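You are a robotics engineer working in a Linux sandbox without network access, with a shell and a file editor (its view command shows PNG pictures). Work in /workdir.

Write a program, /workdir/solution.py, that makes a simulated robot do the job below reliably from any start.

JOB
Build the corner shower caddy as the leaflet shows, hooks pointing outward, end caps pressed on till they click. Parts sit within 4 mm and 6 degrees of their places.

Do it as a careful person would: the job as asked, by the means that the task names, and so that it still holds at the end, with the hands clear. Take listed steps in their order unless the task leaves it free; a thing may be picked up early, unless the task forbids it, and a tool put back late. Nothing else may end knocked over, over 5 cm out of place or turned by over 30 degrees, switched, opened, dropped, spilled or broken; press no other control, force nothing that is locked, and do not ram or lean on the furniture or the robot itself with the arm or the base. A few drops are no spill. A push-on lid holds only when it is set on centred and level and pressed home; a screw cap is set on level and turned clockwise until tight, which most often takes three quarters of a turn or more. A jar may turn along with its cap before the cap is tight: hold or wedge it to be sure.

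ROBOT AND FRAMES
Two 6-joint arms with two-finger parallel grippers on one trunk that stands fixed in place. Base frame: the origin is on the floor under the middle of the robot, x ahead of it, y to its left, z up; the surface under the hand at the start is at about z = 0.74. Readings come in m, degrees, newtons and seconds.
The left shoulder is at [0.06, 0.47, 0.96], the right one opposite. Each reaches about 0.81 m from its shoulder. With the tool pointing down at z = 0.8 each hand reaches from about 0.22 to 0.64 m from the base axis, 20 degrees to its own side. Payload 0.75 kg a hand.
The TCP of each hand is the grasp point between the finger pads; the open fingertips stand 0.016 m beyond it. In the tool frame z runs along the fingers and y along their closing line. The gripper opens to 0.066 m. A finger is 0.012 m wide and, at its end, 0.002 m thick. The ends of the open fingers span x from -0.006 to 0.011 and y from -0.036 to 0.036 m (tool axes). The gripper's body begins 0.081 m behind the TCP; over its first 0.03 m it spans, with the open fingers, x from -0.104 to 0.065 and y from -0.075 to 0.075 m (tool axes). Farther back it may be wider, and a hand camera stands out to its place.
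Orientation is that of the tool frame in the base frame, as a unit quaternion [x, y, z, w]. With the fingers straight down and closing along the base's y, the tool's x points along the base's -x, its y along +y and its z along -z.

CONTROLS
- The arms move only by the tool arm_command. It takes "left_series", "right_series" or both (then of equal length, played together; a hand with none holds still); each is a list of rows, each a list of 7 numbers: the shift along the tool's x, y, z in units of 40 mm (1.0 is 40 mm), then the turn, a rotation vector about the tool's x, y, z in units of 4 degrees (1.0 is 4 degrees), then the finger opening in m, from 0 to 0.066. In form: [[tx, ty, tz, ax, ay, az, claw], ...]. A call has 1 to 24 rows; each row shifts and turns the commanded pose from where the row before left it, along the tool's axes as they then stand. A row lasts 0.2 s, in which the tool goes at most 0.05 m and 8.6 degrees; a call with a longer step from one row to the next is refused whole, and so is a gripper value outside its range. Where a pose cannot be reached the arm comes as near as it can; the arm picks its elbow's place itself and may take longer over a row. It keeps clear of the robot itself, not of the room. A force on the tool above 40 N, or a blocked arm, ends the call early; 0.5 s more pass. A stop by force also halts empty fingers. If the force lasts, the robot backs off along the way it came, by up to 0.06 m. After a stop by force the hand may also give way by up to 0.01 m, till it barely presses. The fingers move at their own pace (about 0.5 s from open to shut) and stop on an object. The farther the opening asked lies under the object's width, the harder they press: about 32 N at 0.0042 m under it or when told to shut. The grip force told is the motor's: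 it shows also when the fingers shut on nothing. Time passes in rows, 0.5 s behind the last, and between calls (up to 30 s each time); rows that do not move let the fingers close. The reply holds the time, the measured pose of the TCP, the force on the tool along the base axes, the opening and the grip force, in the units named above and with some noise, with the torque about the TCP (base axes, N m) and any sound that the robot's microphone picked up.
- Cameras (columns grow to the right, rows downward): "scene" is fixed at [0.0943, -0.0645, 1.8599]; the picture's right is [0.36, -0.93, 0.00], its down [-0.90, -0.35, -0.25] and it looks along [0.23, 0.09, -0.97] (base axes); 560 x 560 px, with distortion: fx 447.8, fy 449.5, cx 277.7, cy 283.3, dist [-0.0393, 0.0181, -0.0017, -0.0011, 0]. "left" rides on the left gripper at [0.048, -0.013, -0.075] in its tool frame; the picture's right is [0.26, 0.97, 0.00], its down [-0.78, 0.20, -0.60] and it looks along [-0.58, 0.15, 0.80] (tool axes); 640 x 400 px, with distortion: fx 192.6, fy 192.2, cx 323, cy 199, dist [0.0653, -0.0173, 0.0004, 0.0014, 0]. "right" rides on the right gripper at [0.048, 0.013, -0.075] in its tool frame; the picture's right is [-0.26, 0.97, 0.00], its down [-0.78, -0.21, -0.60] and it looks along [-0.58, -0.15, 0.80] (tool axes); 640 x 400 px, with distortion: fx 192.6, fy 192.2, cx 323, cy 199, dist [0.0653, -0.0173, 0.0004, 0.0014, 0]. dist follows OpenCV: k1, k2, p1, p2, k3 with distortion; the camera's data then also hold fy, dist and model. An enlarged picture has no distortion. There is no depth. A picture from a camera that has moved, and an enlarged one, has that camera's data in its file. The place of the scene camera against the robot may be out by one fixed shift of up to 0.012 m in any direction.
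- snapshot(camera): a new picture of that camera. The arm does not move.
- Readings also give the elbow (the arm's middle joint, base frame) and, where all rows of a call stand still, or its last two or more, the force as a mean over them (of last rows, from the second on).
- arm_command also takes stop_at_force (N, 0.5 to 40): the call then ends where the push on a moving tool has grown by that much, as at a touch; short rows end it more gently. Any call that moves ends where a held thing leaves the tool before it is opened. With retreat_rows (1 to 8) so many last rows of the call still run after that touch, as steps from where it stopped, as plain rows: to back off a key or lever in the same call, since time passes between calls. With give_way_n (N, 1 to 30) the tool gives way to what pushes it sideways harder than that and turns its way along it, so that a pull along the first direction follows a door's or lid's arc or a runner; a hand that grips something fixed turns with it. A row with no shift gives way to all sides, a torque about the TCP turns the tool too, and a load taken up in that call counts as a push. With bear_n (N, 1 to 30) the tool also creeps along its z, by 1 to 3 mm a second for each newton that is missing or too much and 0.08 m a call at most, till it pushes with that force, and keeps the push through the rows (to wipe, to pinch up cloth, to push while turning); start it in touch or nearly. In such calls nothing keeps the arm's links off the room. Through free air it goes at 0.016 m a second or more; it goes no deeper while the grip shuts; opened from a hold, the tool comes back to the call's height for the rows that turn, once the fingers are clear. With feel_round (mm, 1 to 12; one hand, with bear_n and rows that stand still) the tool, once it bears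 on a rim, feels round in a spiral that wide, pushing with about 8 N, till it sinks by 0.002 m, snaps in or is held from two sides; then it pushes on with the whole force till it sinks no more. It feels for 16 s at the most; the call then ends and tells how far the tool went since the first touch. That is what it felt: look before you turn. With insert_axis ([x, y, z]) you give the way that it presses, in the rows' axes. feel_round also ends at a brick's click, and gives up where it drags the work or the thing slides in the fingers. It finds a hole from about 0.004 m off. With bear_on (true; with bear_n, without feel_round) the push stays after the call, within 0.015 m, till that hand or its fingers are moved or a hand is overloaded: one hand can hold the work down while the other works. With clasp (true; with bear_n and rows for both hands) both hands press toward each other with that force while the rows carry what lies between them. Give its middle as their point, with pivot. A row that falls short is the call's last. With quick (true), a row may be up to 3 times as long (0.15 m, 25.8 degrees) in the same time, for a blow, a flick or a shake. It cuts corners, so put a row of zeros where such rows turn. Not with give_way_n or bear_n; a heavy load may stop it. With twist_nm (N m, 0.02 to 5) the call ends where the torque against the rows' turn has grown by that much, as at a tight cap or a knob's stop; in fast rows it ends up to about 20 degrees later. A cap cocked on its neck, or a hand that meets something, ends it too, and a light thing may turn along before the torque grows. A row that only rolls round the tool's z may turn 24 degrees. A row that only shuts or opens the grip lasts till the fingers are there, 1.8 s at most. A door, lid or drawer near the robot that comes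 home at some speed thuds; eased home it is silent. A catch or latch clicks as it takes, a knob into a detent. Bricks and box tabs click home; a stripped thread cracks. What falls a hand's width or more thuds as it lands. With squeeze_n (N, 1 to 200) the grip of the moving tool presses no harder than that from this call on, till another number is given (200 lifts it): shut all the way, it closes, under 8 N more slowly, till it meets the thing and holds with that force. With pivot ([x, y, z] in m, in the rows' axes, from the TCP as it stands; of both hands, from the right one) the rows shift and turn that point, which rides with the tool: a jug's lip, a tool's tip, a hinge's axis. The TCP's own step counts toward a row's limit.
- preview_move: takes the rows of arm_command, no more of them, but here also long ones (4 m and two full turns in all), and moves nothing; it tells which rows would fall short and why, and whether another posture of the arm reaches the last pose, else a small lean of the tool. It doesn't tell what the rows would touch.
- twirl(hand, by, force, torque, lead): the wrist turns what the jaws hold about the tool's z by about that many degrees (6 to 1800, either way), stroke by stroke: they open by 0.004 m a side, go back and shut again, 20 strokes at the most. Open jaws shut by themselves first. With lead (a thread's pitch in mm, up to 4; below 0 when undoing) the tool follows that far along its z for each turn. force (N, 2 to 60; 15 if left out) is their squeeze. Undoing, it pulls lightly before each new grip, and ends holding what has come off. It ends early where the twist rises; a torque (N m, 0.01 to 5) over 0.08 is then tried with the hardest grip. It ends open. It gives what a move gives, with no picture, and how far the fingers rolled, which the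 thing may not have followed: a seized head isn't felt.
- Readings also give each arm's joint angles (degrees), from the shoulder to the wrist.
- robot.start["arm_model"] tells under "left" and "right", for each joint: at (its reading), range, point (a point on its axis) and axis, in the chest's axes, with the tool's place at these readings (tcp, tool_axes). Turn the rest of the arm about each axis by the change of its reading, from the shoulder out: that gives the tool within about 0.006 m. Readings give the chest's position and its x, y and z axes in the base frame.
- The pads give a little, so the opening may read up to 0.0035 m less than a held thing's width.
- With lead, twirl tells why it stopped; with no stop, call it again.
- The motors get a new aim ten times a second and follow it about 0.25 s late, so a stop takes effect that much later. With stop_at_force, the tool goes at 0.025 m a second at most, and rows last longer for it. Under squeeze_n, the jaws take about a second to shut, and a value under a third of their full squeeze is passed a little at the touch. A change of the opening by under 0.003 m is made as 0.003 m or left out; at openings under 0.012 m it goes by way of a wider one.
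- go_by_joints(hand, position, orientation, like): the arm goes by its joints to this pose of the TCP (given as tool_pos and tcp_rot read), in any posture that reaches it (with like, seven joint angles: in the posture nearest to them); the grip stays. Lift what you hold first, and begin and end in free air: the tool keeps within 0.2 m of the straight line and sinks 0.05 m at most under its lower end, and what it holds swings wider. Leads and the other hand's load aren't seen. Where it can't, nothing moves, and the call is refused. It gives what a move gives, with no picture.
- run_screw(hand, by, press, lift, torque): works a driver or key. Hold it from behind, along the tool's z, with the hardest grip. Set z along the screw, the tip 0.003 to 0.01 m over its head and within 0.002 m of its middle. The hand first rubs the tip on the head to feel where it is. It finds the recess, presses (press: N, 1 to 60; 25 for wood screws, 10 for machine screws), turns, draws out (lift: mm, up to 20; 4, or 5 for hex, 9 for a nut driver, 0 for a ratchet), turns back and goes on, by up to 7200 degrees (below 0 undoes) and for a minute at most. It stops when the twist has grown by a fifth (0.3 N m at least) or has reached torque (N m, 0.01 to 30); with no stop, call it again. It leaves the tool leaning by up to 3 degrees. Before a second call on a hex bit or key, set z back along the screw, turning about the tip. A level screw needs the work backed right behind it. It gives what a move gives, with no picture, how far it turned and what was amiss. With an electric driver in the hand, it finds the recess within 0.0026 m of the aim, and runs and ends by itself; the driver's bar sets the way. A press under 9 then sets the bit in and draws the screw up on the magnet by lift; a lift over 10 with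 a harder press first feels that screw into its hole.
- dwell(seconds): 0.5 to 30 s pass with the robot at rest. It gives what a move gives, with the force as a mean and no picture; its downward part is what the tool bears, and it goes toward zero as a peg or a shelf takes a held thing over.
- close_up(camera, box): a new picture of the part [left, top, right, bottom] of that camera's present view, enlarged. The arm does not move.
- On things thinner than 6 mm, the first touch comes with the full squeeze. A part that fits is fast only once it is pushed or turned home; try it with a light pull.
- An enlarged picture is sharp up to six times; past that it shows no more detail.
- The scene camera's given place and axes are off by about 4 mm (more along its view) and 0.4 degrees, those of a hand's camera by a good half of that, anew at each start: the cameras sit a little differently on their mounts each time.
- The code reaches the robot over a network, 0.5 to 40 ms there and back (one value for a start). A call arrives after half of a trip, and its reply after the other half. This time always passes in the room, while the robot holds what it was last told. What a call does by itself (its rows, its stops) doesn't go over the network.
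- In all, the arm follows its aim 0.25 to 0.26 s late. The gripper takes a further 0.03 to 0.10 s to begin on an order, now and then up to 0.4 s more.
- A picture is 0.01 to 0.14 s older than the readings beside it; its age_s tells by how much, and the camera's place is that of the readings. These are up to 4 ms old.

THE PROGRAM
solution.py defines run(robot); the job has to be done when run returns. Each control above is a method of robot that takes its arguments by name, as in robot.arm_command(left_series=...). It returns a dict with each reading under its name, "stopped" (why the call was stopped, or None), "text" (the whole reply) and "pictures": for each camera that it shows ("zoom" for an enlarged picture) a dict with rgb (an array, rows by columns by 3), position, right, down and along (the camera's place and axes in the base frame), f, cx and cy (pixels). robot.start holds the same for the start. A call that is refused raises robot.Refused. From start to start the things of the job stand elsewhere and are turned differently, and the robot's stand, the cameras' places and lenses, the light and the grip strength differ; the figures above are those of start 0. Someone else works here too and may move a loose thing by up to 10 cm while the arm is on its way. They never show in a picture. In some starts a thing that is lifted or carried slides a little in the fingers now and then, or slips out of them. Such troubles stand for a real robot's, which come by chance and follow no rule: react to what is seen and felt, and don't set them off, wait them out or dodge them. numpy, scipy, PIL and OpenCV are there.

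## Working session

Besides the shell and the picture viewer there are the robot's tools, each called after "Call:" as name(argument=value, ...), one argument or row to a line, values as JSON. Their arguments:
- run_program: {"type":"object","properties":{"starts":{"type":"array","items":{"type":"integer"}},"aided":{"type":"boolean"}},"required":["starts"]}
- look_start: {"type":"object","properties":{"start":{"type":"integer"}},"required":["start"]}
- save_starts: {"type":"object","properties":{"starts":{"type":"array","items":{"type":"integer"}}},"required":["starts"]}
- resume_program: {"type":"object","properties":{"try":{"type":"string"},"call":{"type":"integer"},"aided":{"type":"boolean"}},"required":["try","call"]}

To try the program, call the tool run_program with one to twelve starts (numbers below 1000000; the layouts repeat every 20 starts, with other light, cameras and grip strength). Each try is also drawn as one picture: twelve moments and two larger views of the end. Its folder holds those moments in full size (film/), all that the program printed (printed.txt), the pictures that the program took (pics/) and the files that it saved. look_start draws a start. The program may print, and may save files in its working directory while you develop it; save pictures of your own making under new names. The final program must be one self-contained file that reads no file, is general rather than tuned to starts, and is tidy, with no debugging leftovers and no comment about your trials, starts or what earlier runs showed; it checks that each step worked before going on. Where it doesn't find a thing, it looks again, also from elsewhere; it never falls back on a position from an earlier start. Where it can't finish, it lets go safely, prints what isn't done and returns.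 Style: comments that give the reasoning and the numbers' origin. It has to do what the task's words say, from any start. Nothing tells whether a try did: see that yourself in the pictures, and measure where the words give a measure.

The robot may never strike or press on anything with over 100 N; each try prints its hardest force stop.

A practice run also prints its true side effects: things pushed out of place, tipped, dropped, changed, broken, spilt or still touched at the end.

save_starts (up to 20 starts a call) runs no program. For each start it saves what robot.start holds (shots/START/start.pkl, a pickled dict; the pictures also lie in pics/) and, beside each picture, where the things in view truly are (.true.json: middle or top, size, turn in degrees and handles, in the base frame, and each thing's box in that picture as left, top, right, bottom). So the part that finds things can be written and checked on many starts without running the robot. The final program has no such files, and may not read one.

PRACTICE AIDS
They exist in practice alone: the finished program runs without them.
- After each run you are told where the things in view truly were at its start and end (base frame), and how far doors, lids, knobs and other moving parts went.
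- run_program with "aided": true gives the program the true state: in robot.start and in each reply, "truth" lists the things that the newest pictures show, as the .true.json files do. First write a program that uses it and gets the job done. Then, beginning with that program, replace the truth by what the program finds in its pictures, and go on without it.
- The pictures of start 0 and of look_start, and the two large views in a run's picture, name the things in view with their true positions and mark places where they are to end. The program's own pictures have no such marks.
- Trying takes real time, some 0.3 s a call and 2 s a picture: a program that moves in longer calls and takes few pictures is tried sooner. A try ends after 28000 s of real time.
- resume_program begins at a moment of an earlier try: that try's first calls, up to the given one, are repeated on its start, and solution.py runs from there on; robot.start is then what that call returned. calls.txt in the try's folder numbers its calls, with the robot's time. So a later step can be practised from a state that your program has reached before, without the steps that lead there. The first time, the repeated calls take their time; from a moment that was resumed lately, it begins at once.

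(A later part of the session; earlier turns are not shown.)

```bash
cd /workdir && ./lg.sh 016 | cut -d' ' -f4-
```

```text
settle [ 0.2 0.1 -1.9] [-0. -0.18 -0.09 -0.07 0.19 -0.36]
settle [ 0.3 0. -1. ] [ 0.06 -0.18 0.1 -0.26 -0.06 0.1 ]
DOWN [ 0.1 0.3 -1. ] [ 0.4 -0.3 -1. ]
settle [-0.2 1.2 -3.4] [-0.01 -0.17 -0.38 -0.18 0.3 -0.01]
settle [ 0.3 1. -1. ] [-0.08 -0.07 -0.06 -0.07 -0.06 0.08]
settle [-0.8 -0.8 0.7] [ 0.16 0.15 -0.13 -0.08 0.21 0.42]
settle [-0.6 -0.3 -0.5] [ 0.2 -0.01 -0.08 -0.37 0.07 0.34]
settle [-0.6 0.7 -1.1] [ 0.11 0.02 -0.23 -0.33 0.07 0.54]
DOWN [-0.1 0.5 0.3] [ 0.1 -0.2 0.9]
settle [-1.3 -0.1 -1.1] [ 0.1 0.09 -0.34 -0.01 0.2 -0.02]
settle [0.2 0.1 0.3] [ 0. 0.08 -0.15 -0.1 0.22 0.04]
DOWN [ 0.6 -0.2 0.9] [0.1 0.4 0.3]
settle [ 0. 0.8 -1.6] [-0.04 0. -0.27 -0.04 0.17 -0.15]
settle [-0.5 0.7 -2.9] [-0.01 -0.12 -0.23 -0. 0.03 0.03]
settle [0.6 0.3 0.2] [ 0.03 0.07 -0.15 -0.41 0.27 0.07]
settle [-0.6 -0.3 -0.9] [ 0.2 0.09 -0.39 -0.62 0.47 0.5 ]
settle [ 0.8 1.7 -3.1] [-0.15 -0.13 -0.27 -0.05 0.12 -0.19]
DOWN [ 1.8 1.3 -1.6] [ 1.9 1.3 -2.3]
settle [-1.1 -0.4 -1.1] [ 0.08 -0.12 0.09 0.13 -0.18 0. ]
settle [0. 0. 0.8] [ 0.09 0.09 -0.06 -0.46 0.08 0.45]
DOWN [ 0.1 0.1 -1.2] [ 0. 0. -0.5]
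settle [0.4 0. 0.9] [ 0.07 0.05 0.05 -0.52 -0. 0.63]
settle [-0.4 0.1 -0.9] [ 0.06 0.11 -0.46 -0.22 0.53 0.14]
DOWN [ 0.9 0.4 -0.8] [ 0.9 0.2 -0.5]
settle [ 0.1 0.8 -1.9] [ 0.04 -0.06 -0.25 -0.27 0.25 0.46]
settle [-1.1 -0.5 0.7] [ 0.1 0.09 -0.03 0.1 -0.04 0.1 ]
settle [-0.7 -0.1 -0.2] [ 0.03 0.06 -0.15 0.12 0.12 0.07]
settle [ 0.5 0.3 -0.2] [-0.16 0. -0.07 0.25 0.08 0.08]
settle [ 0.6 0.5 -1.2] [-0.09 0.02 -0.28 0.02 0.39 -0.05]
DOWN [ 0.3 1. -0.9] [ 0.9 0.3 -0.3]
settle [ 0.1 0.5 -1.3] [-0.13 -0.08 -0.15 0.27 0.12 -0.08]
settle [ 0.2 1. -0.5] [-0.14 -0.03 -0.04 0.13 -0.16 -0.16]
settle [-0.4 0.4 -0.6] [-0.03 0.14 -0.38 0.14 0.37 -0.03]
settle [-1.1 1. -1.8] [ 0.14 0.01 -0.34 -0.26 0.13 0.08]
settle [ 1. 0.1 -0.5] [-0.16 -0.18 0.2 0.14 -0.14 -0.27]
DOWN [0.5 0.4 0.1] [ 0.7 0.9 -0.9]
settle [ 0.3 0.3 -0.4] [-0.1 -0.02 -0.04 0.2 0.02 -0.34]
DOWN [ 0.8 1. -1.2] [ 1. 0.5 -1.3]
settle [ 0.1 -0.2 -2.5] [ 0.09 -0.08 -0.39 -0.3 0.66 0.13]
settle [ 0.3 -0.3 -0.4] [ 0.05 0.04 -0.2 -0.21 0.4 0.22]
DOWN [ 0.1 0.5 -1.6] [ 0.1 0.4 -0.4]
settle [-0.6 -0.3 -0.9] [ 0.07 -0.01 -0.18 -0.06 0.22 0.1 ]
settle [-0.9 -0.8 -0.4] [ 0.06 0.07 -0.24 0.19 0.31 0.07]
settle [-0.4 0.6 -1.7] [-0.05 -0.04 -0.25 0.09 0.24 -0.21]
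settle [-0.9 -0.6 0.5] [ 0.12 0.11 -0.11 -0.06 0.02 0.14]
settle [ 0.6 -0.1 0.1] [-0.1 -0.1 0.21 0.28 -0.11 -0.4 ]
[0.6 0.1 1.2] [ 1. -0.2 1.8]
[-0.3 -0.8 -0.3] [ 0.12 0.04 -0.2 -0.2 0.38 0.13]
[-0.7 -0.3 0.1] [ 0.1 -0.06 0.18 -0.08 -0.37 0.35]
[-0.7 0.1 -0.7] [-0. -0.09 0.1 0.19 -0.29 -0. ]
[-0.5 -0.2 -0.5] [ 0.12 -0.04 -0.03 -0.28 -0.02 0.03]
[ 0.4 0.1 -0.7] [-0.02 -0.17 0.19 -0.03 -0.14 -0.15]
[ 0.1 0.2 -0.1] [-0.3 0.8 -2.6]
[-1.4 -0.3 -2.3] [ 0.15 -0.08 -0.31 -0.32 0.05 0.28]
[-0.8 1.3 -0.7] [-0.09 0.08 -0.26 -0.21 0.17 -0.36]
[-0.5 -0.2 -0.4] [ 0.13 0. -0.07 -0.27 -0.05 0.01]
[-0.5 -0.5 -1.7] [ 0.18 -0.14 -0.12 -0.3 0.03 0.18]
[-0.1 0.2 -0.1] [-0.03 0.07 -0.13 0.02 0.16 -0.04]
[ 0.3 0.6 -0.3] [0.2 0.5 0.6]
[0.1 0.6 0.2] [-0.04 0.11 -0.15 -0.08 0.25 -0.25]
[-0.2 0.6 -1.1] [-0.03 -0.04 -0.16 -0.12 0.19 0.02]
[-0.6 0.6 -1. ] [-0.14 0.03 -0.24 0.15 0.18 -0.09]
[-0.7 0.4 -0.7] [-0.07 0.07 -0.24 0.04 0.15 -0.32]
[-1.4 0.1 -1.3] [ 0.04 -0.03 -0.17 -0.15 -0.14 -0.02]
[-0.3 0.4 -1.3] [ 0.2 0.3 -0.6]
[1.7 0.5 0.6] [-0.06 -0.07 0.26 0.05 0.02 -0.1 ]
[-0.6 -0.4 0. ] [-0.02 0.11 -0.24 0.27 0.21 -0.46]
[ 0.4 -0.9 -0.2] [ 0.11 0.01 -0.1 0.06 0.31 -0.29]
[-1.4 -0.2 -1.7] [ 0.08 -0.22 0.04 -0.28 -0.29 0.19]
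[-0.4 -0.4 -1.3] [ 0.15 -0.16 -0.02 -0.42 0.07 0.13]
[-0.3 -0.6 -0.8] [-0.2 -0.4 -0.8]
[ 0.6 -0.4 -0.4] [ 0.16 -0.17 0.24 -0.42 -0.18 0.15]
[ 0.9 -0.5 0.3] [ 0.25 -0.11 0.32 -0.69 -0.31 0.67]
[ 0.3 -0.1 1.2] [ 0.12 0.08 0.19 -0.43 -0.38 0.23]
[0. 0.1 1. ] [-0.8 0. -1. ]
[ 0.5 -0.6 0.4] [ 0.05 -0. 0.15 0.23 -0.12 -0.22]
[-0.7 -0.5 -0.8] [ 0.13 -0.12 0.03 -0.07 -0.22 0.27]
[0.6 0.2 0.3] [-0.03 -0.04 0.18 0.13 -0.14 -0.48]
[0.4 0.9 0.2] [-0.15 -0.02 0.11 0.19 -0.04 -0.22]
[ 0.2 -0.5 -0.3] [ 0.08 -0.14 0.23 0.21 -0.29 0.06]
[ 0.5 -0.1 0. ] [0.6 0.2 0.4]
[ 0. -0.5 -0.2] [ 0.06 -0.08 0.15 0.21 -0.22 -0.2 ]
[-0.2 -1.1 -0.1] [ 0.15 -0.04 0.09 0.18 -0.22 -0.19]
[-1. 0.6 -2.1] [ 0.01 -0.37 0.21 -0. -0.43 0.03]
[-0.1 -0.4 -0.2] [ 0.11 -0.02 -0.05 -0.27 0.01 0.35]
[-0.3 -0.4 0.3] [-0.5 1.1 0.1]
```

```bash
cd /workdir
python3 - <<'EOF'
s=open('dev/s4_arm.py').read()
a=s.index('    def settle(');b=s.index('    def slide(')
s=s[:a]+'''    def settle(self, T, point, within=0.8, fresh=True):
        """Bring a point of the tool to its place. Friction stops the joints at much the same spot
        each time they come the same way, so come down a few times and trim the aim by the mean miss."""
        q, inward = self.joints_for(T), -np.sign(self.shoulder[1])
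        rise = self.joints_for(lifted(T, 14)) - q
        back = np.where(np.abs(rise) > 0.7, rise, 0.7 * np.array([inward, -1, -1, inward, 1, inward]))
        for gain in (1.0 if fresh else 0.4, 0.6, 0.4, 0.3, 0.3, 0.3):
            self.follow([q + share * back for share in (0.5, 1, 0.6, 0.3, 0.1, 0)])
            self.trim += gain * np.clip(q - self.q, -3, 3)
            miss = self.miss(T, point)
            if gain < 1 and length(miss[:2]) < within and abs(miss[2]) < 1.5:
                break
        # Joints that need not move for the way down rest best in the middle of their friction.
        self.heading[[0, 3, 5]] *= np.abs(rise[[0, 3, 5]]) > 0.3

'''+s[b:]
open('dev/s4_arm.py','w').write(s)
s=open('dev/s6_task.py').read()
a=s.index('    def lower(');b=s.index('    def fit(self, thing')
s=s[:a]+'''    def lower(self, arm, goal, start, end):
        """Lower the held thing between two heights over its goal, till something bears it.
        The joints give, so a few millimetres of lag are a few newtons. Returns the height reached."""
        T, point = self.tool_for(arm, goal), (inv(arm.hand.T) @ arm.held.T)[:3, 3]
        for height in np.linspace(start, end, 2 + int((start - end) / 3))[1:]:
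            arm.follow([arm.joints_for(lifted(T, height))])
            reached = arm.miss(T, point)[2]
            dev.note('    lower', height, arm.miss(T, point), arm.reply[arm.side + '_wrist_force'])  #D
            if reached - height > (2.5 if reached > start - 6 else 4):
                break
        return reached

    def let_go(self, arm, parent=None):
        thing, arm.held = arm.held, None
        thing.put(parent, thing.T, spread(1.5, 2, 1.5, 2))
        arm.relax()
        obstacles = self.bench.obstacles(arm, thing)
        arm.set_fingers(arm.width + max([7] + [more for more in (10, 13, 16)
                                               if room(obstacles, apply(arm.hand.T, finger_cloud(arm.width + more))) > 2]))
        clear = apply(thing.T, thing.cloud)[:, 2].max() - apply(arm.hand.T, finger_cloud(0))[:, 2].min()
        arm.slide(lifted(arm.hand.T, clear / MM + 20))

    def carry(self, thing, goal, depth, arms, drop=0.0):
        """Take a thing to a goal (a function, as each look tells its place better) and lower it
        into its seat, which it enters by depth (mm). Returns the arm, which still holds it."""
        arm, hold, turned = self.pick(thing, lifted(goal(), drop), arms)
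        arm.slide(lifted(arm.hand.T, 25), 6)
        hanging = max(depth, -thing.cloud[:, 2].min() / MM)
        self.bench.travel(arm, self.tool_for(arm, lifted(goal() @ turned, hanging + 20)))
        foot = thing.cloud[thing.cloud[:, 2] < 0.01]
        arm.grip.loosen(IN_GRIP)
        for attempt in range(8):
            self.inspect(thing, self.bench.arms, [apply(goal(), foot)], "hover")
            over = lifted(goal() @ turned, (depth if attempt else hanging) + 3)
            dev.note('  hover', deviation(thing, over), 'grip', to_vector(arm.grip.anchor @ arm.grip.offset @ inv(PINCH)) / spread(1, 1, 1, 1), 'width', arm.width)  #D
            off = np.abs(deviation(thing, over))
            if not attempt or np.any(off > [0.9, 2, 1, 0.7]):
                arm.settle(self.tool_for(arm, over), (inv(arm.hand.T) @ thing.T)[:3, 3], fresh=not attempt)
            if attempt and np.all(off < [2, 3, 2, 1.5]):
                if self.lower(arm, goal() @ turned, depth + 3, drop or -2) < drop + 3 or thing in self.bench.caps:
                    return arm
                arm.settle(self.tool_for(arm, over), (inv(arm.hand.T) @ thing.T)[:3, 3], fresh=False)
            arm.grip.loosen(IN_GRIP / 3)
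        raise Mishap(f"the {thing.name} does not go in")

'''+s[b:]
open('dev/s6_task.py','w').write(s)
EOF
python3 build.py; ls runs/013_start3/v/*step*; echo /workdir/runs/013_start3/v/0329_step.pkl > dev/resume.txt
```

```text
runs/013_start3/v/0032_step.pkl
runs/013_start3/v/0053_step.pkl
runs/013_start3/v/0072_step.pkl
runs/013_start3/v/0092_step.pkl
runs/013_start3/v/0115_step.pkl
runs/013_start3/v/0138_step.pkl
runs/013_start3/v/0164_step.pkl
runs/013_start3/v/0200_step.pkl
runs/013_start3/v/0235_step.pkl
runs/013_start3/v/0271_step.pkl
runs/013_start3/v/0329_step.pkl
```

Call:
resume_program(
  try="013_start3",
  call=329,
  aided=true,
)

```text
start 3: the program crashed; ended at 560 s after 67 calls; force stops 0; side effects: none; picture: runs/017_start3/film.png
truly, at the start (base frame, m): caddy base middle [0.573, -0.04, 0.753], turned -87.0 degrees; hook shelf middle [0.569, 0.285, 0.75], turned -84.0 degrees; soap shelf middle [0.585, -0.364, 0.75], turned -86.0 degrees; long leg middle [0.389, 0.417, 0.812], turned -83.0 degrees; short leg middle [0.395, 0.367, 0.797], turned -83.0 degrees; long leg middle [0.406, 0.268, 0.812], turned -83.0 degrees; short leg middle [0.401, 0.318, 0.797], turned -83.0 degrees; long leg middle [0.412, 0.218, 0.812], turned -83.0 degrees; short leg middle [0.418, 0.169, 0.797], turned -83.0 degrees; flannel hook middle [0.41, -0.423, 0.777], turned -107.0 degrees; flannel hook middle [0.392, -0.48, 0.777], turned -107.0 degrees; drip pan middle [0.39, 0.069, 0.751], turned -7.0 degrees; soap pan middle [0.394, -0.018, 0.75], turned 14.0 degrees; drain grid middle [0.362, -0.109, 0.752], turned 0.0 degrees; rose soap middle [0.394, -0.184, 0.75], turned -7.0 degrees; brush pot middle [0.414, -0.302, 0.775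], turned -86.0 degrees
truly, at the end (base frame, m): caddy base middle [0.405, 0.0, 0.753], turned -91.0 degrees; hook shelf middle [0.401, 0.001, 0.86], turned -91.0 degrees; soap shelf middle [0.585, -0.364, 0.75], turned -86.0 degrees; long leg middle [0.369, -0.102, 0.812], turned -63.0 degrees; short leg middle [0.394, 0.368, 0.797], turned -83.0 degrees; long leg middle [0.373, 0.104, 0.812], turned -91.0 degrees; short leg middle [0.4, 0.318, 0.797], turned -83.0 degrees; long leg middle [0.474, -0.001, 0.812], turned -47.0 degrees; short leg middle [0.417, 0.169, 0.797], turned -83.0 degrees; flannel hook middle [0.306, 0.062, 0.859], turned -108.0 degrees; flannel hook middle [0.303, -0.056, 0.859], turned -74.0 degrees; drip pan middle [0.377, 0.001, 0.757], turned -92.0 degrees; soap pan middle [0.509, -0.539, 0.75], turned 30.0 degrees; drain grid middle [0.421, -0.591, 0.752], turned -2.0 degrees; rose soap middle [0.471, -0.217, 0.75], turned 30.0 degrees; brush pot middle [0.414, -0.302, 0.775], turned -86.0 degrees
Traceback (most recent call last):
  File "solution.py", line 13, in run
    bench,fitter=m.dev.unsnap(path,R);fitter.build()
                                      ~~~~~~~~~~~~^^
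  File "/tmp/caddy_2943.py", line 1517, in build
    fit(bench.hooks, number, lambda: bench.hook_shelf.T @ socket, HOOK_PIN)
    ~~~^^^^^^^^^^^^^^^^^^^^^^^^^^^^^^^^^^^^^^^^^^^^^^^^^^^^^^^^^^^^^^^^^^^^
  File "/tmp/caddy_2943.py", line 1505, in fit
    self.fit(min(loose, key=lambda thing: length(thing.T[:3, 3] - base.T[:3, 3])), *how)
    ~~~~~~~~^^^^^^^^^^^^^^^^^^^^^^^^^^^^^^^^^^^^^^^^^^^^^^^^^^^^^^^^^^^^^^^^^^^^^^^^^^^^
  File "/tmp/caddy_2943.py", line 1387, in fit
    raise Mishap(f"the {thing.name} does not sit right")
caddy.Mishap: the hook does not sit right
```

```bash
cd /workdir && ./lg.sh 017; ls runs/017_start3/v/*.jpg | xargs -n1 basename | tr '\n' ' '; python3 mont.py /tmp/m.jpg 2 0.8 $(ls runs/017_start3/v/*.jpg | tail -4)
```

```text
329 1 FIT hook
329 1 choose hook 6.96 right (0, -4, 180, 10)
332 5 truth hook [14.63 1.37 0.43] yaw 0.15 tilt 2.28 2
337 8 at grasp [ 0.21 -0.2 0.08]
338 9 width 21.0 22 [ 0.31 -0.1 -0.32] 25.5
343 17 truth hook [10.69 1.62 0.38] yaw -0.85 tilt 2.35 2
343 17 hover [ 2.6 13.47 2.34 1.25] grip [-0.4 0.26 -0.67 0.38 0.45 0.2 ] width 21.0
351 27 truth hook [10.21 0.66 -0.25] yaw -0.81 tilt 0.42 0
351 27 hover [ 1.63 18.37 0.42 0.13] grip [-0.45 0.24 -0.74 0.4 0.59 0.21] width 21.0
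354 29 truth hook [10.88 0.47 -0.37] yaw -0.71 tilt 0.16 1
354 29 hover [0.63 1.13 0.17 0.06] grip [-0.53 0.29 -0.68 0.47 0.73 0.33] width 21.0
355 30 lower 14.29 [-0.47 0.5 16.04] [1.4, 2.8, 3.1]
356 31 lower 11.57 [-0.45 0.42 13.27] [0.7, 1.9, 3.9]
357 31 lower 8.86 [-0.53 0.84 10.71] [1.1, 2.7, 4.1]
358 32 lower 6.14 [-0.93 0.73 8.71] [-0.7, 2.0, 6.0]
359 34 lower 3.43 [-0.74 0.47 4.6 ] [-0.3, 0.7, 4.2]
360 35 lower 0.71 [-0.54 0.87 2.9 ] [0.6, 0.7, 4.6]
361 36 lower -2.0 [-1.23 -0.24 -1.89] [1.7, 3.3, 2.7]
366 42 truth hook [10.14 1.21 -0.33] yaw -0.35 tilt 3.94 4
366 42 CHECK hook 0.94 [1.37 0.11 3.91 0.77]
366 42 FIT hook
366 43 choose hook 6.0 right (0, -4, 90, 10)
368 46 truth hook [14.69 1.44 -0.1 ] yaw 0.14 tilt 3.21 3
372 48 at grasp [0.85 0.39 0.27]
373 49 width 12.9 14 [ 0.75 0.3 -0.23] 26.5
377 56 truth hook [11.49 0.71 0.46] yaw 1.03 tilt 1.98 3
377 56 hover [ 4.46 18.29 1.97 0.67] grip [-0.32 0.1 -0.57 0.38 0.16 -0.74] width 12.9
381 60 truth hook [11.65 0.26 0.07] yaw 0.96 tilt 0.05 1
381 60 hover [ 0.39 18.71 0.07 0.41] grip [-0.33 0.08 -0.45 0.35 0.15 -0.64] width 12.9
384 63 truth hook [11.69 0.63 0.1 ] yaw 1.57 tilt 0.18 1
384 63 hover [ 0.86 -0.16 0.15 0.22] grip [-0.41 0.02 -0.35 0.22 0.23 -0.65] width 12.9
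385 64 lower 14.29 [-0.12 0.07 14.41] [0.9, -0.1, 3.4]
386 65 lower 11.57 [-0.64 0.09 12.31] [1.3, 0.7, 4.1]
387 66 lower 8.86 [-1.37 -0.29 9.21] [0.6, 1.5, 3.3]
388 67 lower 6.14 [-1.39 -0.07 6.11] [0.3, 1.4, 3.9]
389 69 lower 3.43 [-1.61 -0.55 3.41] [-0.4, 0.6, 3.5]
390 70 lower 0.71 [-1.32 0.06 1.61] [1.1, -0.2, 3.7]
391 72 lower -2.0 [-1.14 0.38 -1.09] [-0.5, -0.7, 4.5]
396 76 truth hook [11.69 0.51 -0.36] yaw 1.04 tilt 4.11 4
396 76 CHECK hook 0.9 [1.51 0.26 4.11 0.71]
396 76 END; waited 67.5
0332a_pick_hook.jpg 0343a_hover_hook.jpg 0343b_hover_hook.jpg 0351a_hover_hook.jpg 0351b_hover_hook.jpg 0354a_hover_hook.jpg 0354b_hover_hook.jpg 0366a_check_hook.jpg 0366b_check_hook.jpg 0368a_pick_hook.jpg 0377a_hover_hook.jpg 0377b_hover_hook.jpg 0381a_hover_hook.jpg 0381b_hover_hook.jpg 0384a_hover_hook.jpg 0384b_hover_hook.jpg 0396a_check_hook.jpg 0396b_check_hook.jpg 
```

View /tmp/m.jpg

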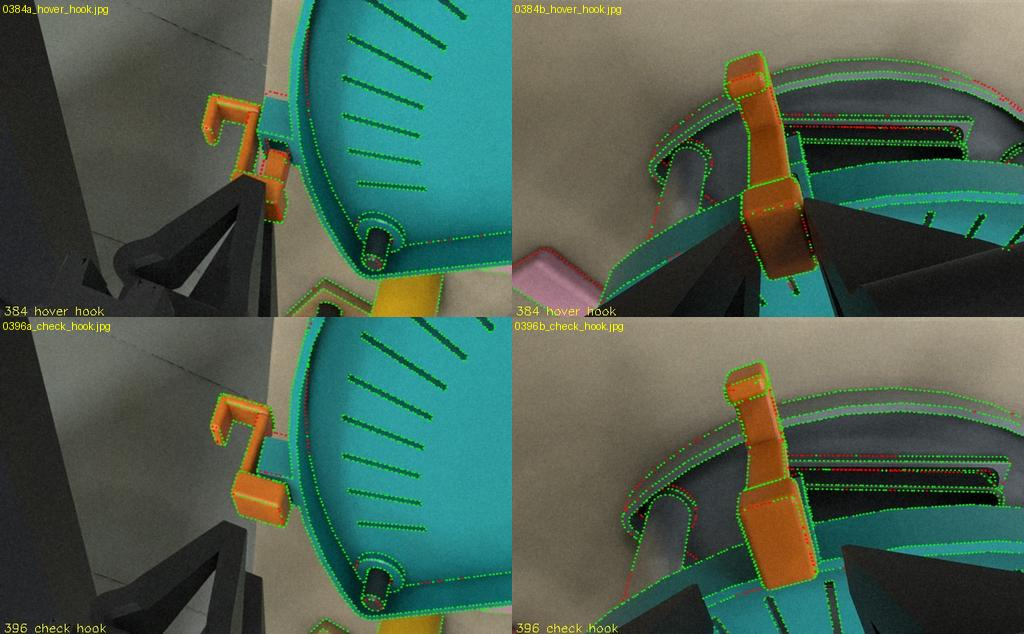

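```bash
cd /workdir && sed -i 's/> \[3, 3, 4, 4\]/> [3, 3, 5.3, 5]/' dev/s6_task.py && sed -i 's/-19\.5/-16.5/g' dev/s2_parts.py && python3 build.py; head -3 runs/017_start3/calls.txt; tail -2 runs/017_start3/calls.txt; echo /workdir/runs/017_start3/v/0366_step.pkl > dev/resume.txt
```

```text
1 3.3 s arm_command
2 3.3 s snapshot
3 3.7 s close_up
395 560.4 s close_up
396 560.4 s close_up
```

Call:
resume_program(
  try="017_start3",
  call=366,
  aided=true,
)

```text
start 3: the program crashed; ended at 798 s after 204 calls; force stops 0; side effects: none; picture: runs/018_start3/film.png
truly, at the start (base frame, m): caddy base middle [0.573, -0.04, 0.753], turned -87.0 degrees; hook shelf middle [0.569, 0.285, 0.75], turned -84.0 degrees; soap shelf middle [0.585, -0.364, 0.75], turned -86.0 degrees; long leg middle [0.389, 0.417, 0.812], turned -83.0 degrees; short leg middle [0.395, 0.367, 0.797], turned -83.0 degrees; long leg middle [0.406, 0.268, 0.812], turned -83.0 degrees; short leg middle [0.401, 0.318, 0.797], turned -83.0 degrees; long leg middle [0.412, 0.218, 0.812], turned -83.0 degrees; short leg middle [0.418, 0.169, 0.797], turned -83.0 degrees; flannel hook middle [0.41, -0.423, 0.777], turned -107.0 degrees; flannel hook middle [0.392, -0.48, 0.777], turned -107.0 degrees; drip pan middle [0.39, 0.069, 0.751], turned -7.0 degrees; soap pan middle [0.394, -0.018, 0.75], turned 14.0 degrees; drain grid middle [0.362, -0.109, 0.752], turned 0.0 degrees; rose soap middle [0.394, -0.184, 0.75], turned -7.0 degrees; brush pot middle [0.414, -0.302, 0.775], turned -86.0 degrees
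truly, at the end (base frame, m): caddy base middle [0.405, 0.0, 0.753], turned -91.0 degrees; hook shelf middle [0.401, 0.001, 0.86], turned -91.0 degrees; soap shelf middle [0.405, 0.0, 0.938], turned -91.0 degrees; long leg middle [0.369, -0.101, 0.812], turned -63.0 degrees; short leg middle [0.369, -0.102, 0.905], turned -46.0 degrees; long leg middle [0.373, 0.104, 0.812], turned -91.0 degrees; short leg middle [0.373, 0.104, 0.905], turned 180.0 degrees; long leg middle [0.474, -0.001, 0.812], turned -47.0 degrees; short leg middle [0.474, -0.002, 0.905], turned -33.0 degrees; flannel hook middle [0.306, 0.061, 0.859], turned -108.0 degrees; flannel hook middle [0.303, -0.056, 0.859], turned -74.0 degrees; drip pan middle [0.376, 0.001, 0.757], turned -92.0 degrees; soap pan middle [0.509, -0.539, 0.75], turned 30.0 degrees; drain grid middle [0.421, -0.591, 0.752], turned -2.0 degrees; rose soap middle [0.471, -0.217, 0.75], turned 30.0 degrees; brush pot middle [0.414, -0.302, 0.775], turned -86.0 degrees
Traceback (most recent call last):
  File "solution.py", line 13, in run
    bench,fitter=m.dev.unsnap(path,R);fitter.build()
                                      ~~~~~~~~~~~~^^
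  File "/tmp/caddy_3146.py", line 1522, in build
    fit(bench.caps, number, upon(at(bench.short_legs, post), 16), 16)
    ~~~^^^^^^^^^^^^^^^^^^^^^^^^^^^^^^^^^^^^^^^^^^^^^^^^^^^^^^^^^^^^^^
  File "/tmp/caddy_3146.py", line 1505, in fit
    self.fit(min(loose, key=lambda thing: length(thing.T[:3, 3] - base.T[:3, 3])), *how)
    ~~~~~~~~^^^^^^^^^^^^^^^^^^^^^^^^^^^^^^^^^^^^^^^^^^^^^^^^^^^^^^^^^^^^^^^^^^^^^^^^^^^^
  File "/tmp/caddy_3146.py", line 1387, in fit
    raise Mishap(f"the {thing.name} does not sit right")
caddy.Mishap: the end cap does not sit right
```

```bash
cd /workdir && n=$(grep "FIT end cap" runs/018*/log.txt | head -1 | awk '{print $1}'); ./lg.sh 018 396 $n | grep -vE "lower|truth short|at grasp"; ./lg.sh 018 $n;  python3 mont.py /tmp/m.jpg 2 0.8 $(ls runs/018_start3/v/*.jpg | tail -4)
```

```text
398 35 truth hook [11.62 0.29 -0.33] yaw 0.88 tilt 4.1 4
398 35 CHECK hook 0.92 [1.53 0.27 4.09 0.58]
398 35 FIT short leg
398 37 choose short leg 2.96 left (0, 0, 0, 30)
407 46 width 18.5 20 [ 0.16 -1.62 0.17] 25.5
412 54 hover [ 0.89 18.63 0.32 0. ] grip [ 0.97 0.17 -0.85 0.2 0.67 0.01] width 18.5
417 59 hover [0.53 0.67 0.07 0. ] grip [ 1.09 0.16 -0.92 -0. 0.56 -0.34] width 18.5
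430 71 CHECK short leg 0.92 [0.66 0.38 0.22 0. ]
430 71 FIT short leg
430 74 choose short leg 3.35 left (0, 0, 0, 20)
439 83 width 18.8 20 [ 1.61 -1.72 -0.9 ] 26.4
444 92 hover [ 3.11 17.21 1.01 0. ] grip [-0.74 -0.05 -1.64 -0.71 0.14 0.28] width 18.8
451 99 hover [ 0.53 -0.19 0.32 0. ] grip [-0.73 -0.05 -1.59 -0.79 0.15 -0.15] width 18.8
464 112 CHECK short leg 0.92 [0.36 0.41 0.27 0. ]
464 112 FIT short leg
464 115 choose short leg 3.34 left (0, 0, 0, 30)
472 123 width 18.5 20 [ 1. -1.07 -0.4 ] 26.4
477 132 hover [ 0.77 21.16 0.61 0. ] grip [ 0.17 0.23 -1.27 0.6 0.35 -0.1 ] width 18.5
482 137 hover [0.65 0.44 0.16 0. ] grip [ 0.12 0.22 -1.21 0.51 0.34 -0.19] width 18.5
495 155 CHECK short leg 0.93 [0.74 0.2 0.16 0. ]
495 155 FIT soap shelf
495 155 choose soap shelf 3.7 right (55, 32, 135, 20)
498 160 truth soap shelf [14.81 2.85 -0.1 ] yaw 0.35 tilt 0.03 0
506 165 width 2.5 3.1 [-1.41 0.96 0.01] 26.1
511 173 truth soap shelf [10.92 2.23 -0.1 ] yaw 0.11 tilt 1.44 1
511 173 hover [ 3.29 14.8 1.38 1.19] grip [-1.03 0.6 2.11 0.39 -0.71 0.6 ] width 2.5
516 179 truth soap shelf [11.62 2.24 0.57] yaw 0.21 tilt 0.15 0
516 179 hover [ 0.17 -0.56 0.04 0.05] grip [-1.21 0.68 2.49 0.28 -0.76 0.57] width 2.5
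531 204 truth soap shelf [11.29 2.67 0.74] yaw 0.26 tilt 0.02 0
531 204 CHECK soap shelf 0.82 [0.73 0.61 0.14 0.11]
531 204 FIT end cap
531 205 choose end cap 6.65 right (0, 0, 0, 30)
531 204 truth soap shelf [11.29 2.67 0.74] yaw 0.26 tilt 0.02 0
531 204 CHECK soap shelf 0.82 [0.73 0.61 0.14 0.11]
531 204 FIT end cap
531 205 choose end cap 6.65 right (0, 0, 0, 30)
539 213 at grasp [ 0.39 -0.89 0.05]
540 214 width 20.7 22 [ 0.67 -0.59 -0.05] 26.1
545 222 hover [ 4.12 15.89 0.56 0. ] grip [-0.7 0.04 0.21 0.21 -0.05 0.39] width 20.7
549 226 hover [ 0.83 -1.05 0.34 0. ] grip [-0.56 0.12 0.09 0.35 -0.14 0.56] width 20.7
550 227 lower 16.38 [-1.53 0.11 14.2 ] [1.5, 3.2, 3.6]
551 230 lower 13.75 [-0.9 -0.57 11.8 ] [2.6, 4.5, 3.3]
552 232 lower 11.12 [-0.27 -0.73 10.83] [0.4, -0.1, 3.9]
553 234 lower 8.5 [-0.29 -0.92 8.34] [-1.3, -0.4, 2.8]
554 235 lower 5.88 [-0.08 -0.17 7.57] [0.2, 1.7, 4.3]
555 236 lower 3.25 [-0.69 -0.95 2.82] [-1.8, -1.9, 1.7]
556 239 lower 0.62 [-0.01 -0.61 1.87] [0.6, 1.4, 3.9]
557 241 lower -2.0 [1.23 0.68 1.5 ] [4.3, 5.8, 8.3]
558 245 press 6 [ 0.44 0.11 -0.22] [-0.2, -1.4, 11.7]
559 249 press 10 [-0.42 -0.54 -0.41] [-5.4, -8.1, 12.6]
560 252 TEXT ['heard: snap']
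560 252 press 14 [-1.82 0.41 -1.62] [0.6, -2.0, 17.9]
561 256 press 18 [-2.15 0.45 -2.39] [9.4, 7.2, 25.3]
562 259 press 22 [-2.82 0.43 -4.25] [2.9, -2.0, 25.4]
563 262 press 26 [-3.28 0.53 -5.2 ] [6.1, 0.1, 30.2]
564 265 press 30 [-3.95 0.4 -5.97] [0.4, -6.3, 31.1]
565 268 press 34 [-4.91 -0.04 -6.35] [-2.4, -10.8, 33.9]
570 281 CHECK end cap 0.83 [2.84 0.81 7.03 0. ]
570 281 END; waited 251.71
```

View /tmp/m.jpg

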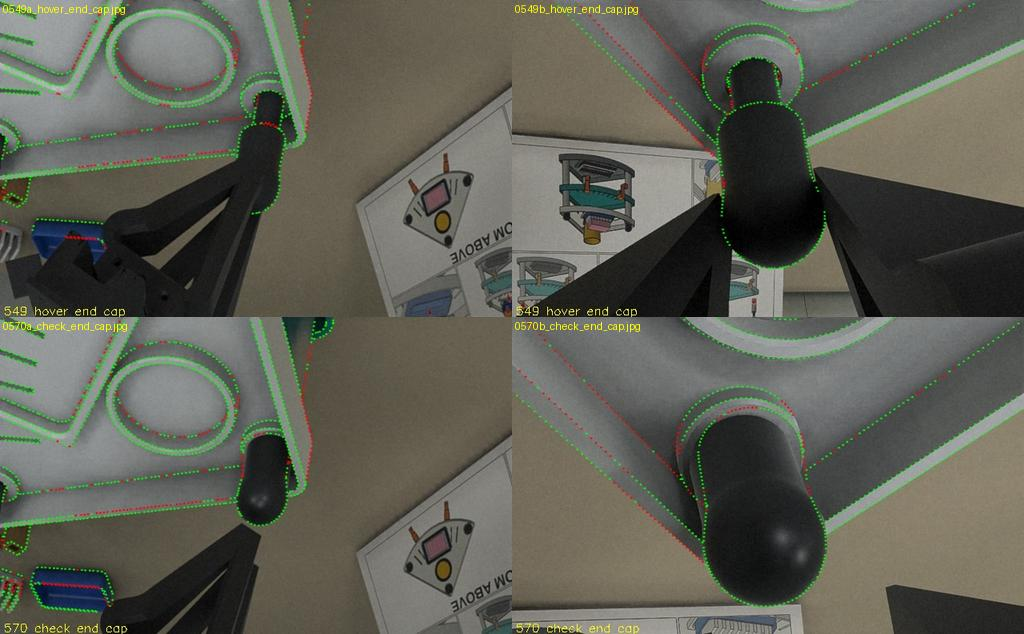

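```bash
cd /workdir && sed -i 's/if "click" in arm.reply\["text"\]:/if "snap" in arm.reply["text"]:/' dev/s6_task.py && python3 - <<'EOF'
s=open('/workdir/dev/s6_task.py').read()
s=s.replace('''        self.bench.base.loosen(spread(1, 0, 0, 0.5))
''','''        thing.put(self.bench.base, goal() @ turn("z", thing.period and round(yaw_of(inv(goal()) @ thing.T) / thing.period) * thing.period), spread(1, 2, 1.5, 2))
        self.bench.base.loosen(spread(1, 0, 0, 0.5))
''')
open('/workdir/dev/s6_task.py','w').write(s)
EOF
python3 build.py; echo /workdir/runs/018_start3/v/0531_step.pkl > dev/resume.txt
```

```text
(no output)
```

Call:
resume_program(
  try="018_start3",
  call=531,
  aided=true,
)

```text
start 3: the program crashed; ended at 983 s after 163 calls; force stops 0; side effects: none; picture: runs/019_start3/film.png
truly, at the start (base frame, m): caddy base middle [0.573, -0.04, 0.753], turned -87.0 degrees; hook shelf middle [0.569, 0.285, 0.75], turned -84.0 degrees; soap shelf middle [0.585, -0.364, 0.75], turned -86.0 degrees; long leg middle [0.389, 0.417, 0.812], turned -83.0 degrees; short leg middle [0.395, 0.367, 0.797], turned -83.0 degrees; long leg middle [0.406, 0.268, 0.812], turned -83.0 degrees; short leg middle [0.401, 0.318, 0.797], turned -83.0 degrees; long leg middle [0.412, 0.218, 0.812], turned -83.0 degrees; short leg middle [0.418, 0.169, 0.797], turned -83.0 degrees; flannel hook middle [0.41, -0.423, 0.777], turned -107.0 degrees; flannel hook middle [0.392, -0.48, 0.777], turned -107.0 degrees; drip pan middle [0.39, 0.069, 0.751], turned -7.0 degrees; soap pan middle [0.394, -0.018, 0.75], turned 14.0 degrees; drain grid middle [0.362, -0.109, 0.752], turned 0.0 degrees; rose soap middle [0.394, -0.184, 0.75], turned -7.0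 degrees; brush pot middle [0.414, -0.302, 0.775], turned -86.0 degrees
truly, at the end (base frame, m): caddy base middle [0.405, 0.0, 0.753], turned -91.0 degrees; hook shelf middle [0.401, 0.001, 0.86], turned -91.0 degrees; soap shelf middle [0.405, 0.001, 0.938], turned -91.0 degrees; long leg middle [0.369, -0.101, 0.812], turned -64.0 degrees; short leg middle [0.369, -0.1, 0.905], turned -49.0 degrees; long leg middle [0.373, 0.104, 0.812], turned -91.0 degrees; short leg middle [0.373, 0.104, 0.905], turned 179.0 degrees; long leg middle [0.474, -0.001, 0.812], turned -47.0 degrees; short leg middle [0.474, -0.001, 0.905], turned -31.0 degrees; flannel hook middle [0.306, 0.062, 0.859], turned -108.0 degrees; flannel hook middle [0.303, -0.056, 0.859], turned -74.0 degrees; drip pan middle [0.377, 0.001, 0.757], turned -92.0 degrees; soap pan middle [0.364, 0.002, 0.942], turned 89.0 degrees; drain grid middle [0.421, -0.591, 0.752], turned -2.0 degrees; rose soap middle [0.471, -0.217, 0.75], turned 30.0 degrees; brush pot middle [0.426, 0.001, 0.967], turned 31.0 degrees
Traceback (most recent call last):
  File "solution.py", line 13, in run
    bench,fitter=m.dev.unsnap(path,R);fitter.build()
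                                      ~~~~~~~~~~~~^^
  File "/tmp/caddy_3228.py", line 1526, in build
    fit([bench.grid], 0, on(bench.soap_pan, 0, 0, PAN_FLOOR), 18, 5)
    ~~~^^^^^^^^^^^^^^^^^^^^^^^^^^^^^^^^^^^^^^^^^^^^^^^^^^^^^^^^^^^^^
  File "/tmp/caddy_3228.py", line 1506, in fit
    self.fit(min(loose, key=lambda thing: length(thing.T[:3, 3] - base.T[:3, 3])), *how)
    ~~~~~~~~^^^^^^^^^^^^^^^^^^^^^^^^^^^^^^^^^^^^^^^^^^^^^^^^^^^^^^^^^^^^^^^^^^^^^^^^^^^^
  File "/tmp/caddy_3228.py", line 1379, in fit
    arm = self.carry(thing, goal, depth, self.bench.arms, drop)
  File "/tmp/caddy_3228.py", line 1356, in carry
    arm, hold, turned = self.pick(thing, lifted(goal(), drop), arms)
                        ~~~~~~~~~^^^^^^^^^^^^^^^^^^^^^^^^^^^^^^^^^^^
  File "/tmp/caddy_3228.py", line 1302, in pick
    arm, hold, turned, final_turn = self.choose(thing, goal, arms)
                                    ~~~~~~~~~~~^^^^^^^^^^^^^^^^^^^
  File "/tmp/caddy_3228.py", line 1284, in choose
    raise Mishap(f"no way to hold the {thing.name}")
caddy.Mishap: no way to hold the drain grid
```

```bash
cd /workdir && ./lg.sh 019 | grep -vE "lower|at grasp"; grep -h "travel" runs/01[3789]*/log.txt | grep -v "room 25" | cut -c1-150; ls runs/019_start3/v/*step*; cat > /tmp/a.py <<'EOF'
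import sys,glob;sys.path.insert(0,'/workdir/dev')
import harness,numpy as np
m=harness.load();globals().update(m.__dict__)
b,f=m.dev.unsnap(sorted(glob.glob('/workdir/runs/019_start3/v/*step*'))[-1],None)
thing=b.grid;ob=b.obstacles(None,thing,False);goal=b.soap_pan.T@shift(z=7)
for fin in (-4.7,4.7,14.2,23.6,33):
  for tilt in (0,10,20,30,40,50,60):
    h=Hold(-fin,0,14,0,tilt,46,58,0);T=goal@h.tool
    print(fin,tilt,[round(room(ob,apply(lifted(T,u),finger_cloud(51))),1) for u in (0,25)],round(room(ob,apply(T,HAND_CLOUD)),1),b.right.joints_for(T).round(), [round(b.right.ease(thing.T@turn('z',a)@h.tool)) for a in (0,180)])
EOF
python3 /tmp/a.py
```

```text
531 1 FIT end cap
531 2 choose end cap 6.65 right (0, 0, 0, 30)
539 10 width 20.7 22 [ 0.71 1.25 -0.51] 26.1
544 18 hover [ 4.9 16.53 0.39 0. ] grip [ 0.1 0. -0.81 0.01 0.16 0.4 ] width 20.7
548 22 hover [ 0.62 -1.22 0.21 0. ] grip [ 0.17 0.02 -0.84 0.09 0.03 0.51] width 20.7
557 42 press 6 [-0.68 0.19 -0.04] [0.9, -1.0, 10.5]
558 46 press 10 [-1.35 0.27 -0.3 ] [1.1, -0.8, 16.2]
559 49 TEXT ['heard: snap']
559 49 press 14 [-2.34 0.36 -2.07] [-5.2, -9.0, 16.1]
564 58 CHECK end cap 0.96 [0.41 0.68 0.2 0. ]
564 58 FIT end cap
564 60 choose end cap 7.46 right (0, 0, 0, 40)
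571 66 width 20.7 22 [ 1.76 0.42 -0.57] 26.0
576 79 hover [3.5 9.79 0.33 0. ] grip [-0.31 0.19 -1.87 0.3 -1.35 0.46] width 20.7
584 94 hover [ 0.45 -2.41 1.25 0. ] grip [-0.85 0.16 -1.33 0.38 -0.16 0.53] width 20.7
599 120 press 6 [-0.47 0.24 -0.51] [-1.2, -1.0, 13.0]
600 124 press 10 [-0.97 -0.12 -0.93] [1.3, 2.9, 16.9]
601 127 TEXT ['heard: snap']
601 127 press 14 [ 1. -1.78 -2.52] [-2.0, 0.7, 20.6]
606 135 CHECK end cap 0.98 [0.16 0.59 0.28 0. ]
606 135 FIT end cap
606 138 choose end cap 6.05 right (0, 0, 0, 20)
615 148 width 20.7 22 [-0.21 -0.35 -0.75] 26.2
619 154 hover [ 4.52 15.17 0.96 0. ] grip [-0.52 -0.03 -0.93 0.12 -0.12 0.56] width 20.7
623 157 hover [0.22 0.25 0.19 0. ] grip [-0.63 0.08 -0.9 0.26 0.07 1.19] width 20.7
632 179 press 6 [-2.09 0.89 0.04] [-3.3, -5.3, 8.4]
633 182 press 10 [-4. 1.33 -0.66] [-0.4, -1.5, 15.8]
634 185 TEXT ['heard: snap']
634 185 press 14 [-6.62 2.73 -1.42] [-0.7, -4.5, 20.2]
639 193 CHECK end cap 0.95 [1.04 0.31 0.39 0. ]
639 193 FIT soap pan
639 193 choose soap pan 5.6 right (0, 0, 0, 20)
641 195 truth soap pan [17.05 2.76 -0. ] yaw 0.18 tilt 0.16 0
646 198 width 54.9 56 [0.48 0.06 0.1 ] 25.8
651 207 truth soap pan [11.39 1.12 0. ] yaw 0.69 tilt 1.72 2
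651 207 hover [ 4.82 21.33 1.58 0.64] grip [-0.48 0.1 -0.68 -0.1 -0.31 -0.27] width 54.9
656 212 truth soap pan [11.23 1.48 -0.15] yaw 0.29 tilt 0.06 0
656 212 hover [0.32 0.2 0.14 0.03] grip [-0.57 0.17 -0.69 -0.14 -0.4 -0.25] width 54.9
665 228 truth soap pan [11.62 1.81 0.61] yaw 0.34 tilt 0.36 0
665 228 CHECK soap pan 0.84 [ 0.63 -0.05 0.27 0.09]
665 228 FIT brush pot
665 230 choose brush pot 3.18 right (0, 0, 0, 30)
668 236 truth brush pot [15.32 2.31 -0.19] yaw -0.0 tilt 0.26 0
673 239 width 49.3 51 [-0.23 -0.69 -1.27] 25.6
678 250 truth brush pot [11.47 2.15 0.51] yaw -0.0 tilt 0.73 1
678 250 hover [ 2.6 12.65 0.69 0. ] grip [-0.95 -0.07 -1.82 -0. -0.19 0.72] width 49.3
685 261 truth brush pot [11.29 2.39 0.31] yaw -0.0 tilt 0.33 0
685 261 hover [ 0.43 -0.56 0.36 0. ] grip [-0.84 -0.1 -1.8 0.22 -0.11 0.83] width 49.3
694 279 truth brush pot [11.66 1.97 0.23] yaw -0.0 tilt 0.31 0
694 279 CHECK brush pot 0.93 [ 1.03 -0.64 0.2 0. ]
694 279 FIT drain grid
694 280 END; waited 251.76
339   11   travel right [0.33 0.06 0.94] room 22.28 via 0.88 0.96 [63. 47. 40.  2. 87. -9.]
408   48   travel left [0.48 0.   0.95] room 24.93 via 0.93 0.97 [-48.  37.  61.  -0.  53.  -8.]
473  126   travel left [ 0.38 -0.1   0.95] room 24.77 via 0.93 0.97 [-61.  42.  51.  -2.  57.  -5.]
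531  205   travel right [ 0.38 -0.39  0.82] room 22.93 via 1.01 0.84 [  -5.   15.  130.   44.   49. -126.]
531    2   travel right [ 0.38 -0.39  0.82] room 22.93 via 1.01 0.84 [  -5.   15.  130.   44.   49. -126.]
564   60   travel right [ 0.36 -0.43  0.82] room 22.46 via 1.02 0.84 [ 31.  18. 129. -45.  60. 143.]
606  139   travel right [ 0.35 -0.48  0.82] room 24.96 via 1.02 0.92 [ 11.  10. 132. -26.  49. 124.]
616  150   travel right [ 0.38 -0.1   1.  ] room 22.3 via 0.86 1.02 [ 54.  15.  83. -13.  70.  44.]
639  193   travel right [ 0.53 -0.54  0.8 ] room 22.63 via 1.03 0.82 [-15.  29. 105.  25.  37. -63.]
runs/019_start3/v/0531_step.pkl
runs/019_start3/v/0564_step.pkl
runs/019_start3/v/0606_step.pkl
runs/019_start3/v/0639_step.pkl
runs/019_start3/v/0665_step.pkl
runs/019_start3/v/0694_step.pkl
-4.7 0 [0.4, 0.9] 25.0 [ 56.  59.  11.   1. 113. -32.] [27, -3]
-4.7 10 [0.2, 0.7] 25.0 [ 54.  41.  45.   6.  89. -34.] [13, -6]
-4.7 20 [0.3, 0.9] 25.0 [ 52.  33.  61.  13.  73. -38.] [0, -8]
-4.7 30 [0.3, 1.1] 25.0 [ 50.  27.  73.  23.  60. -46.] [-4, -10]
-4.7 40 [0.6, 0.8] 14.6 [ 47.  24.  83.  36.  50. -59.] [0, -10]
-4.7 50 [0.5, 0.3] 2.6 [ 45.  22.  91.  55.  43. -77.] [-12, -10]
-4.7 60 [0.7, 1.0] 0.6 [  43.   22.   98.   78.   42. -100.] [-19, -9]
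4.7 0 [0.1, 0.8] 25.0 [ 56.  52.  24.   1. 107. -32.] [26, -3]
4.7 10 [0.4, 0.5] 25.0 [ 54.  39.  49.   7.  87. -35.] [12, -7]
4.7 20 [0.4, 1.2] 25.0 [ 52.  31.  64.  14.  72. -39.] [-1, -9]
4.7 30 [0.6, 1.5] 25.0 [ 49.  26.  75.  23.  60. -48.] [-4, -10]
4.7 40 [0.2, 2.1] 13.5 [ 47.  22.  85.  37.  50. -60.] [-2, -10]
4.7 50 [1.1, 3.1] 1.8 [ 44.  21.  93.  56.  43. -79.] [-13, -9]
4.7 60 [3.0, 3.6] 1.0 [  42.   21.   99.   78.   42. -101.] [-20, -8]
14.2 0 [0.4, 1.3] 25.0 [ 55.  47.  33.   1. 102. -33.] [24, -3]
14.2 10 [0.5, 1.9] 25.0 [ 53.  37.  53.   7.  85. -35.] [11, -7]
14.2 20 [0.8, 2.7] 25.0 [ 51.  29.  67.  14.  71. -40.] [-2, -9]
14.2 30 [0.6, 4.1] 25.0 [ 48.  24.  78.  24.  59. -49.] [-3, -10]
14.2 40 [3.3, 5.6] 16.0 [ 46.  21.  87.  37.  49. -62.] [-3, -10]
14.2 50 [2.7, 6.8] 4.5 [ 43.  19.  95.  57.  44. -80.] [-14, -9]
14.2 60 [2.7, 8.3] 0.3 [  41.   20.  101.   79.   43. -102.] [-19, -9]
23.6 0 [0.5, 2.3] 25.0 [ 55.  44.  40.   1. 100. -33.] [23, -4]
23.6 10 [0.2, 4.3] 25.0 [ 53.  34.  57.   7.  84. -36.] [10, -7]
23.6 20 [0.7, 7.1] 25.0 [ 50.  28.  69.  14.  70. -41.] [-2, -9]
23.6 30 [2.8, 8.8] 25.0 [ 48.  23.  80.  24.  59. -50.] [-2, -10]
23.6 40 [2.8, 10.8] 21.1 [ 45.  20.  89.  38.  49. -63.] [-4, -10]
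23.6 50 [3.3, 12.4] 11.6 [ 43.  18.  97.  57.  44. -82.] [-15, -9]
23.6 60 [2.7, 13.6] 1.3 [  40.   19.  103.   79.   44. -103.] [-18, -13]
33 0 [0.8, 6.1] 25.0 [ 54.  41.  45.   1.  97. -34.] [22, -4]
33 10 [1.4, 9.7] 25.0 [ 52.  33.  60.   7.  82. -37.] [9, -7]
33 20 [2.5, 12.7] 25.0 [ 50.  26.  72.  14.  70. -42.] [-3, -9]
33 30 [2.8, 15.3] 25.0 [ 47.  22.  82.  25.  58. -51.] [-2, -10]
33 40 [2.8, 17.5] 25.0 [ 44.  19.  91.  39.  49. -65.] [-5, -10]
33 50 [2.7, 18.9] 18.4 [ 42.  17.  98.  58.  44. -83.] [-16, -9]
33 60 [3.2, 19.4] 8.2 [  39.   18.  104.   80.   44. -105.] [-17, -18]
```

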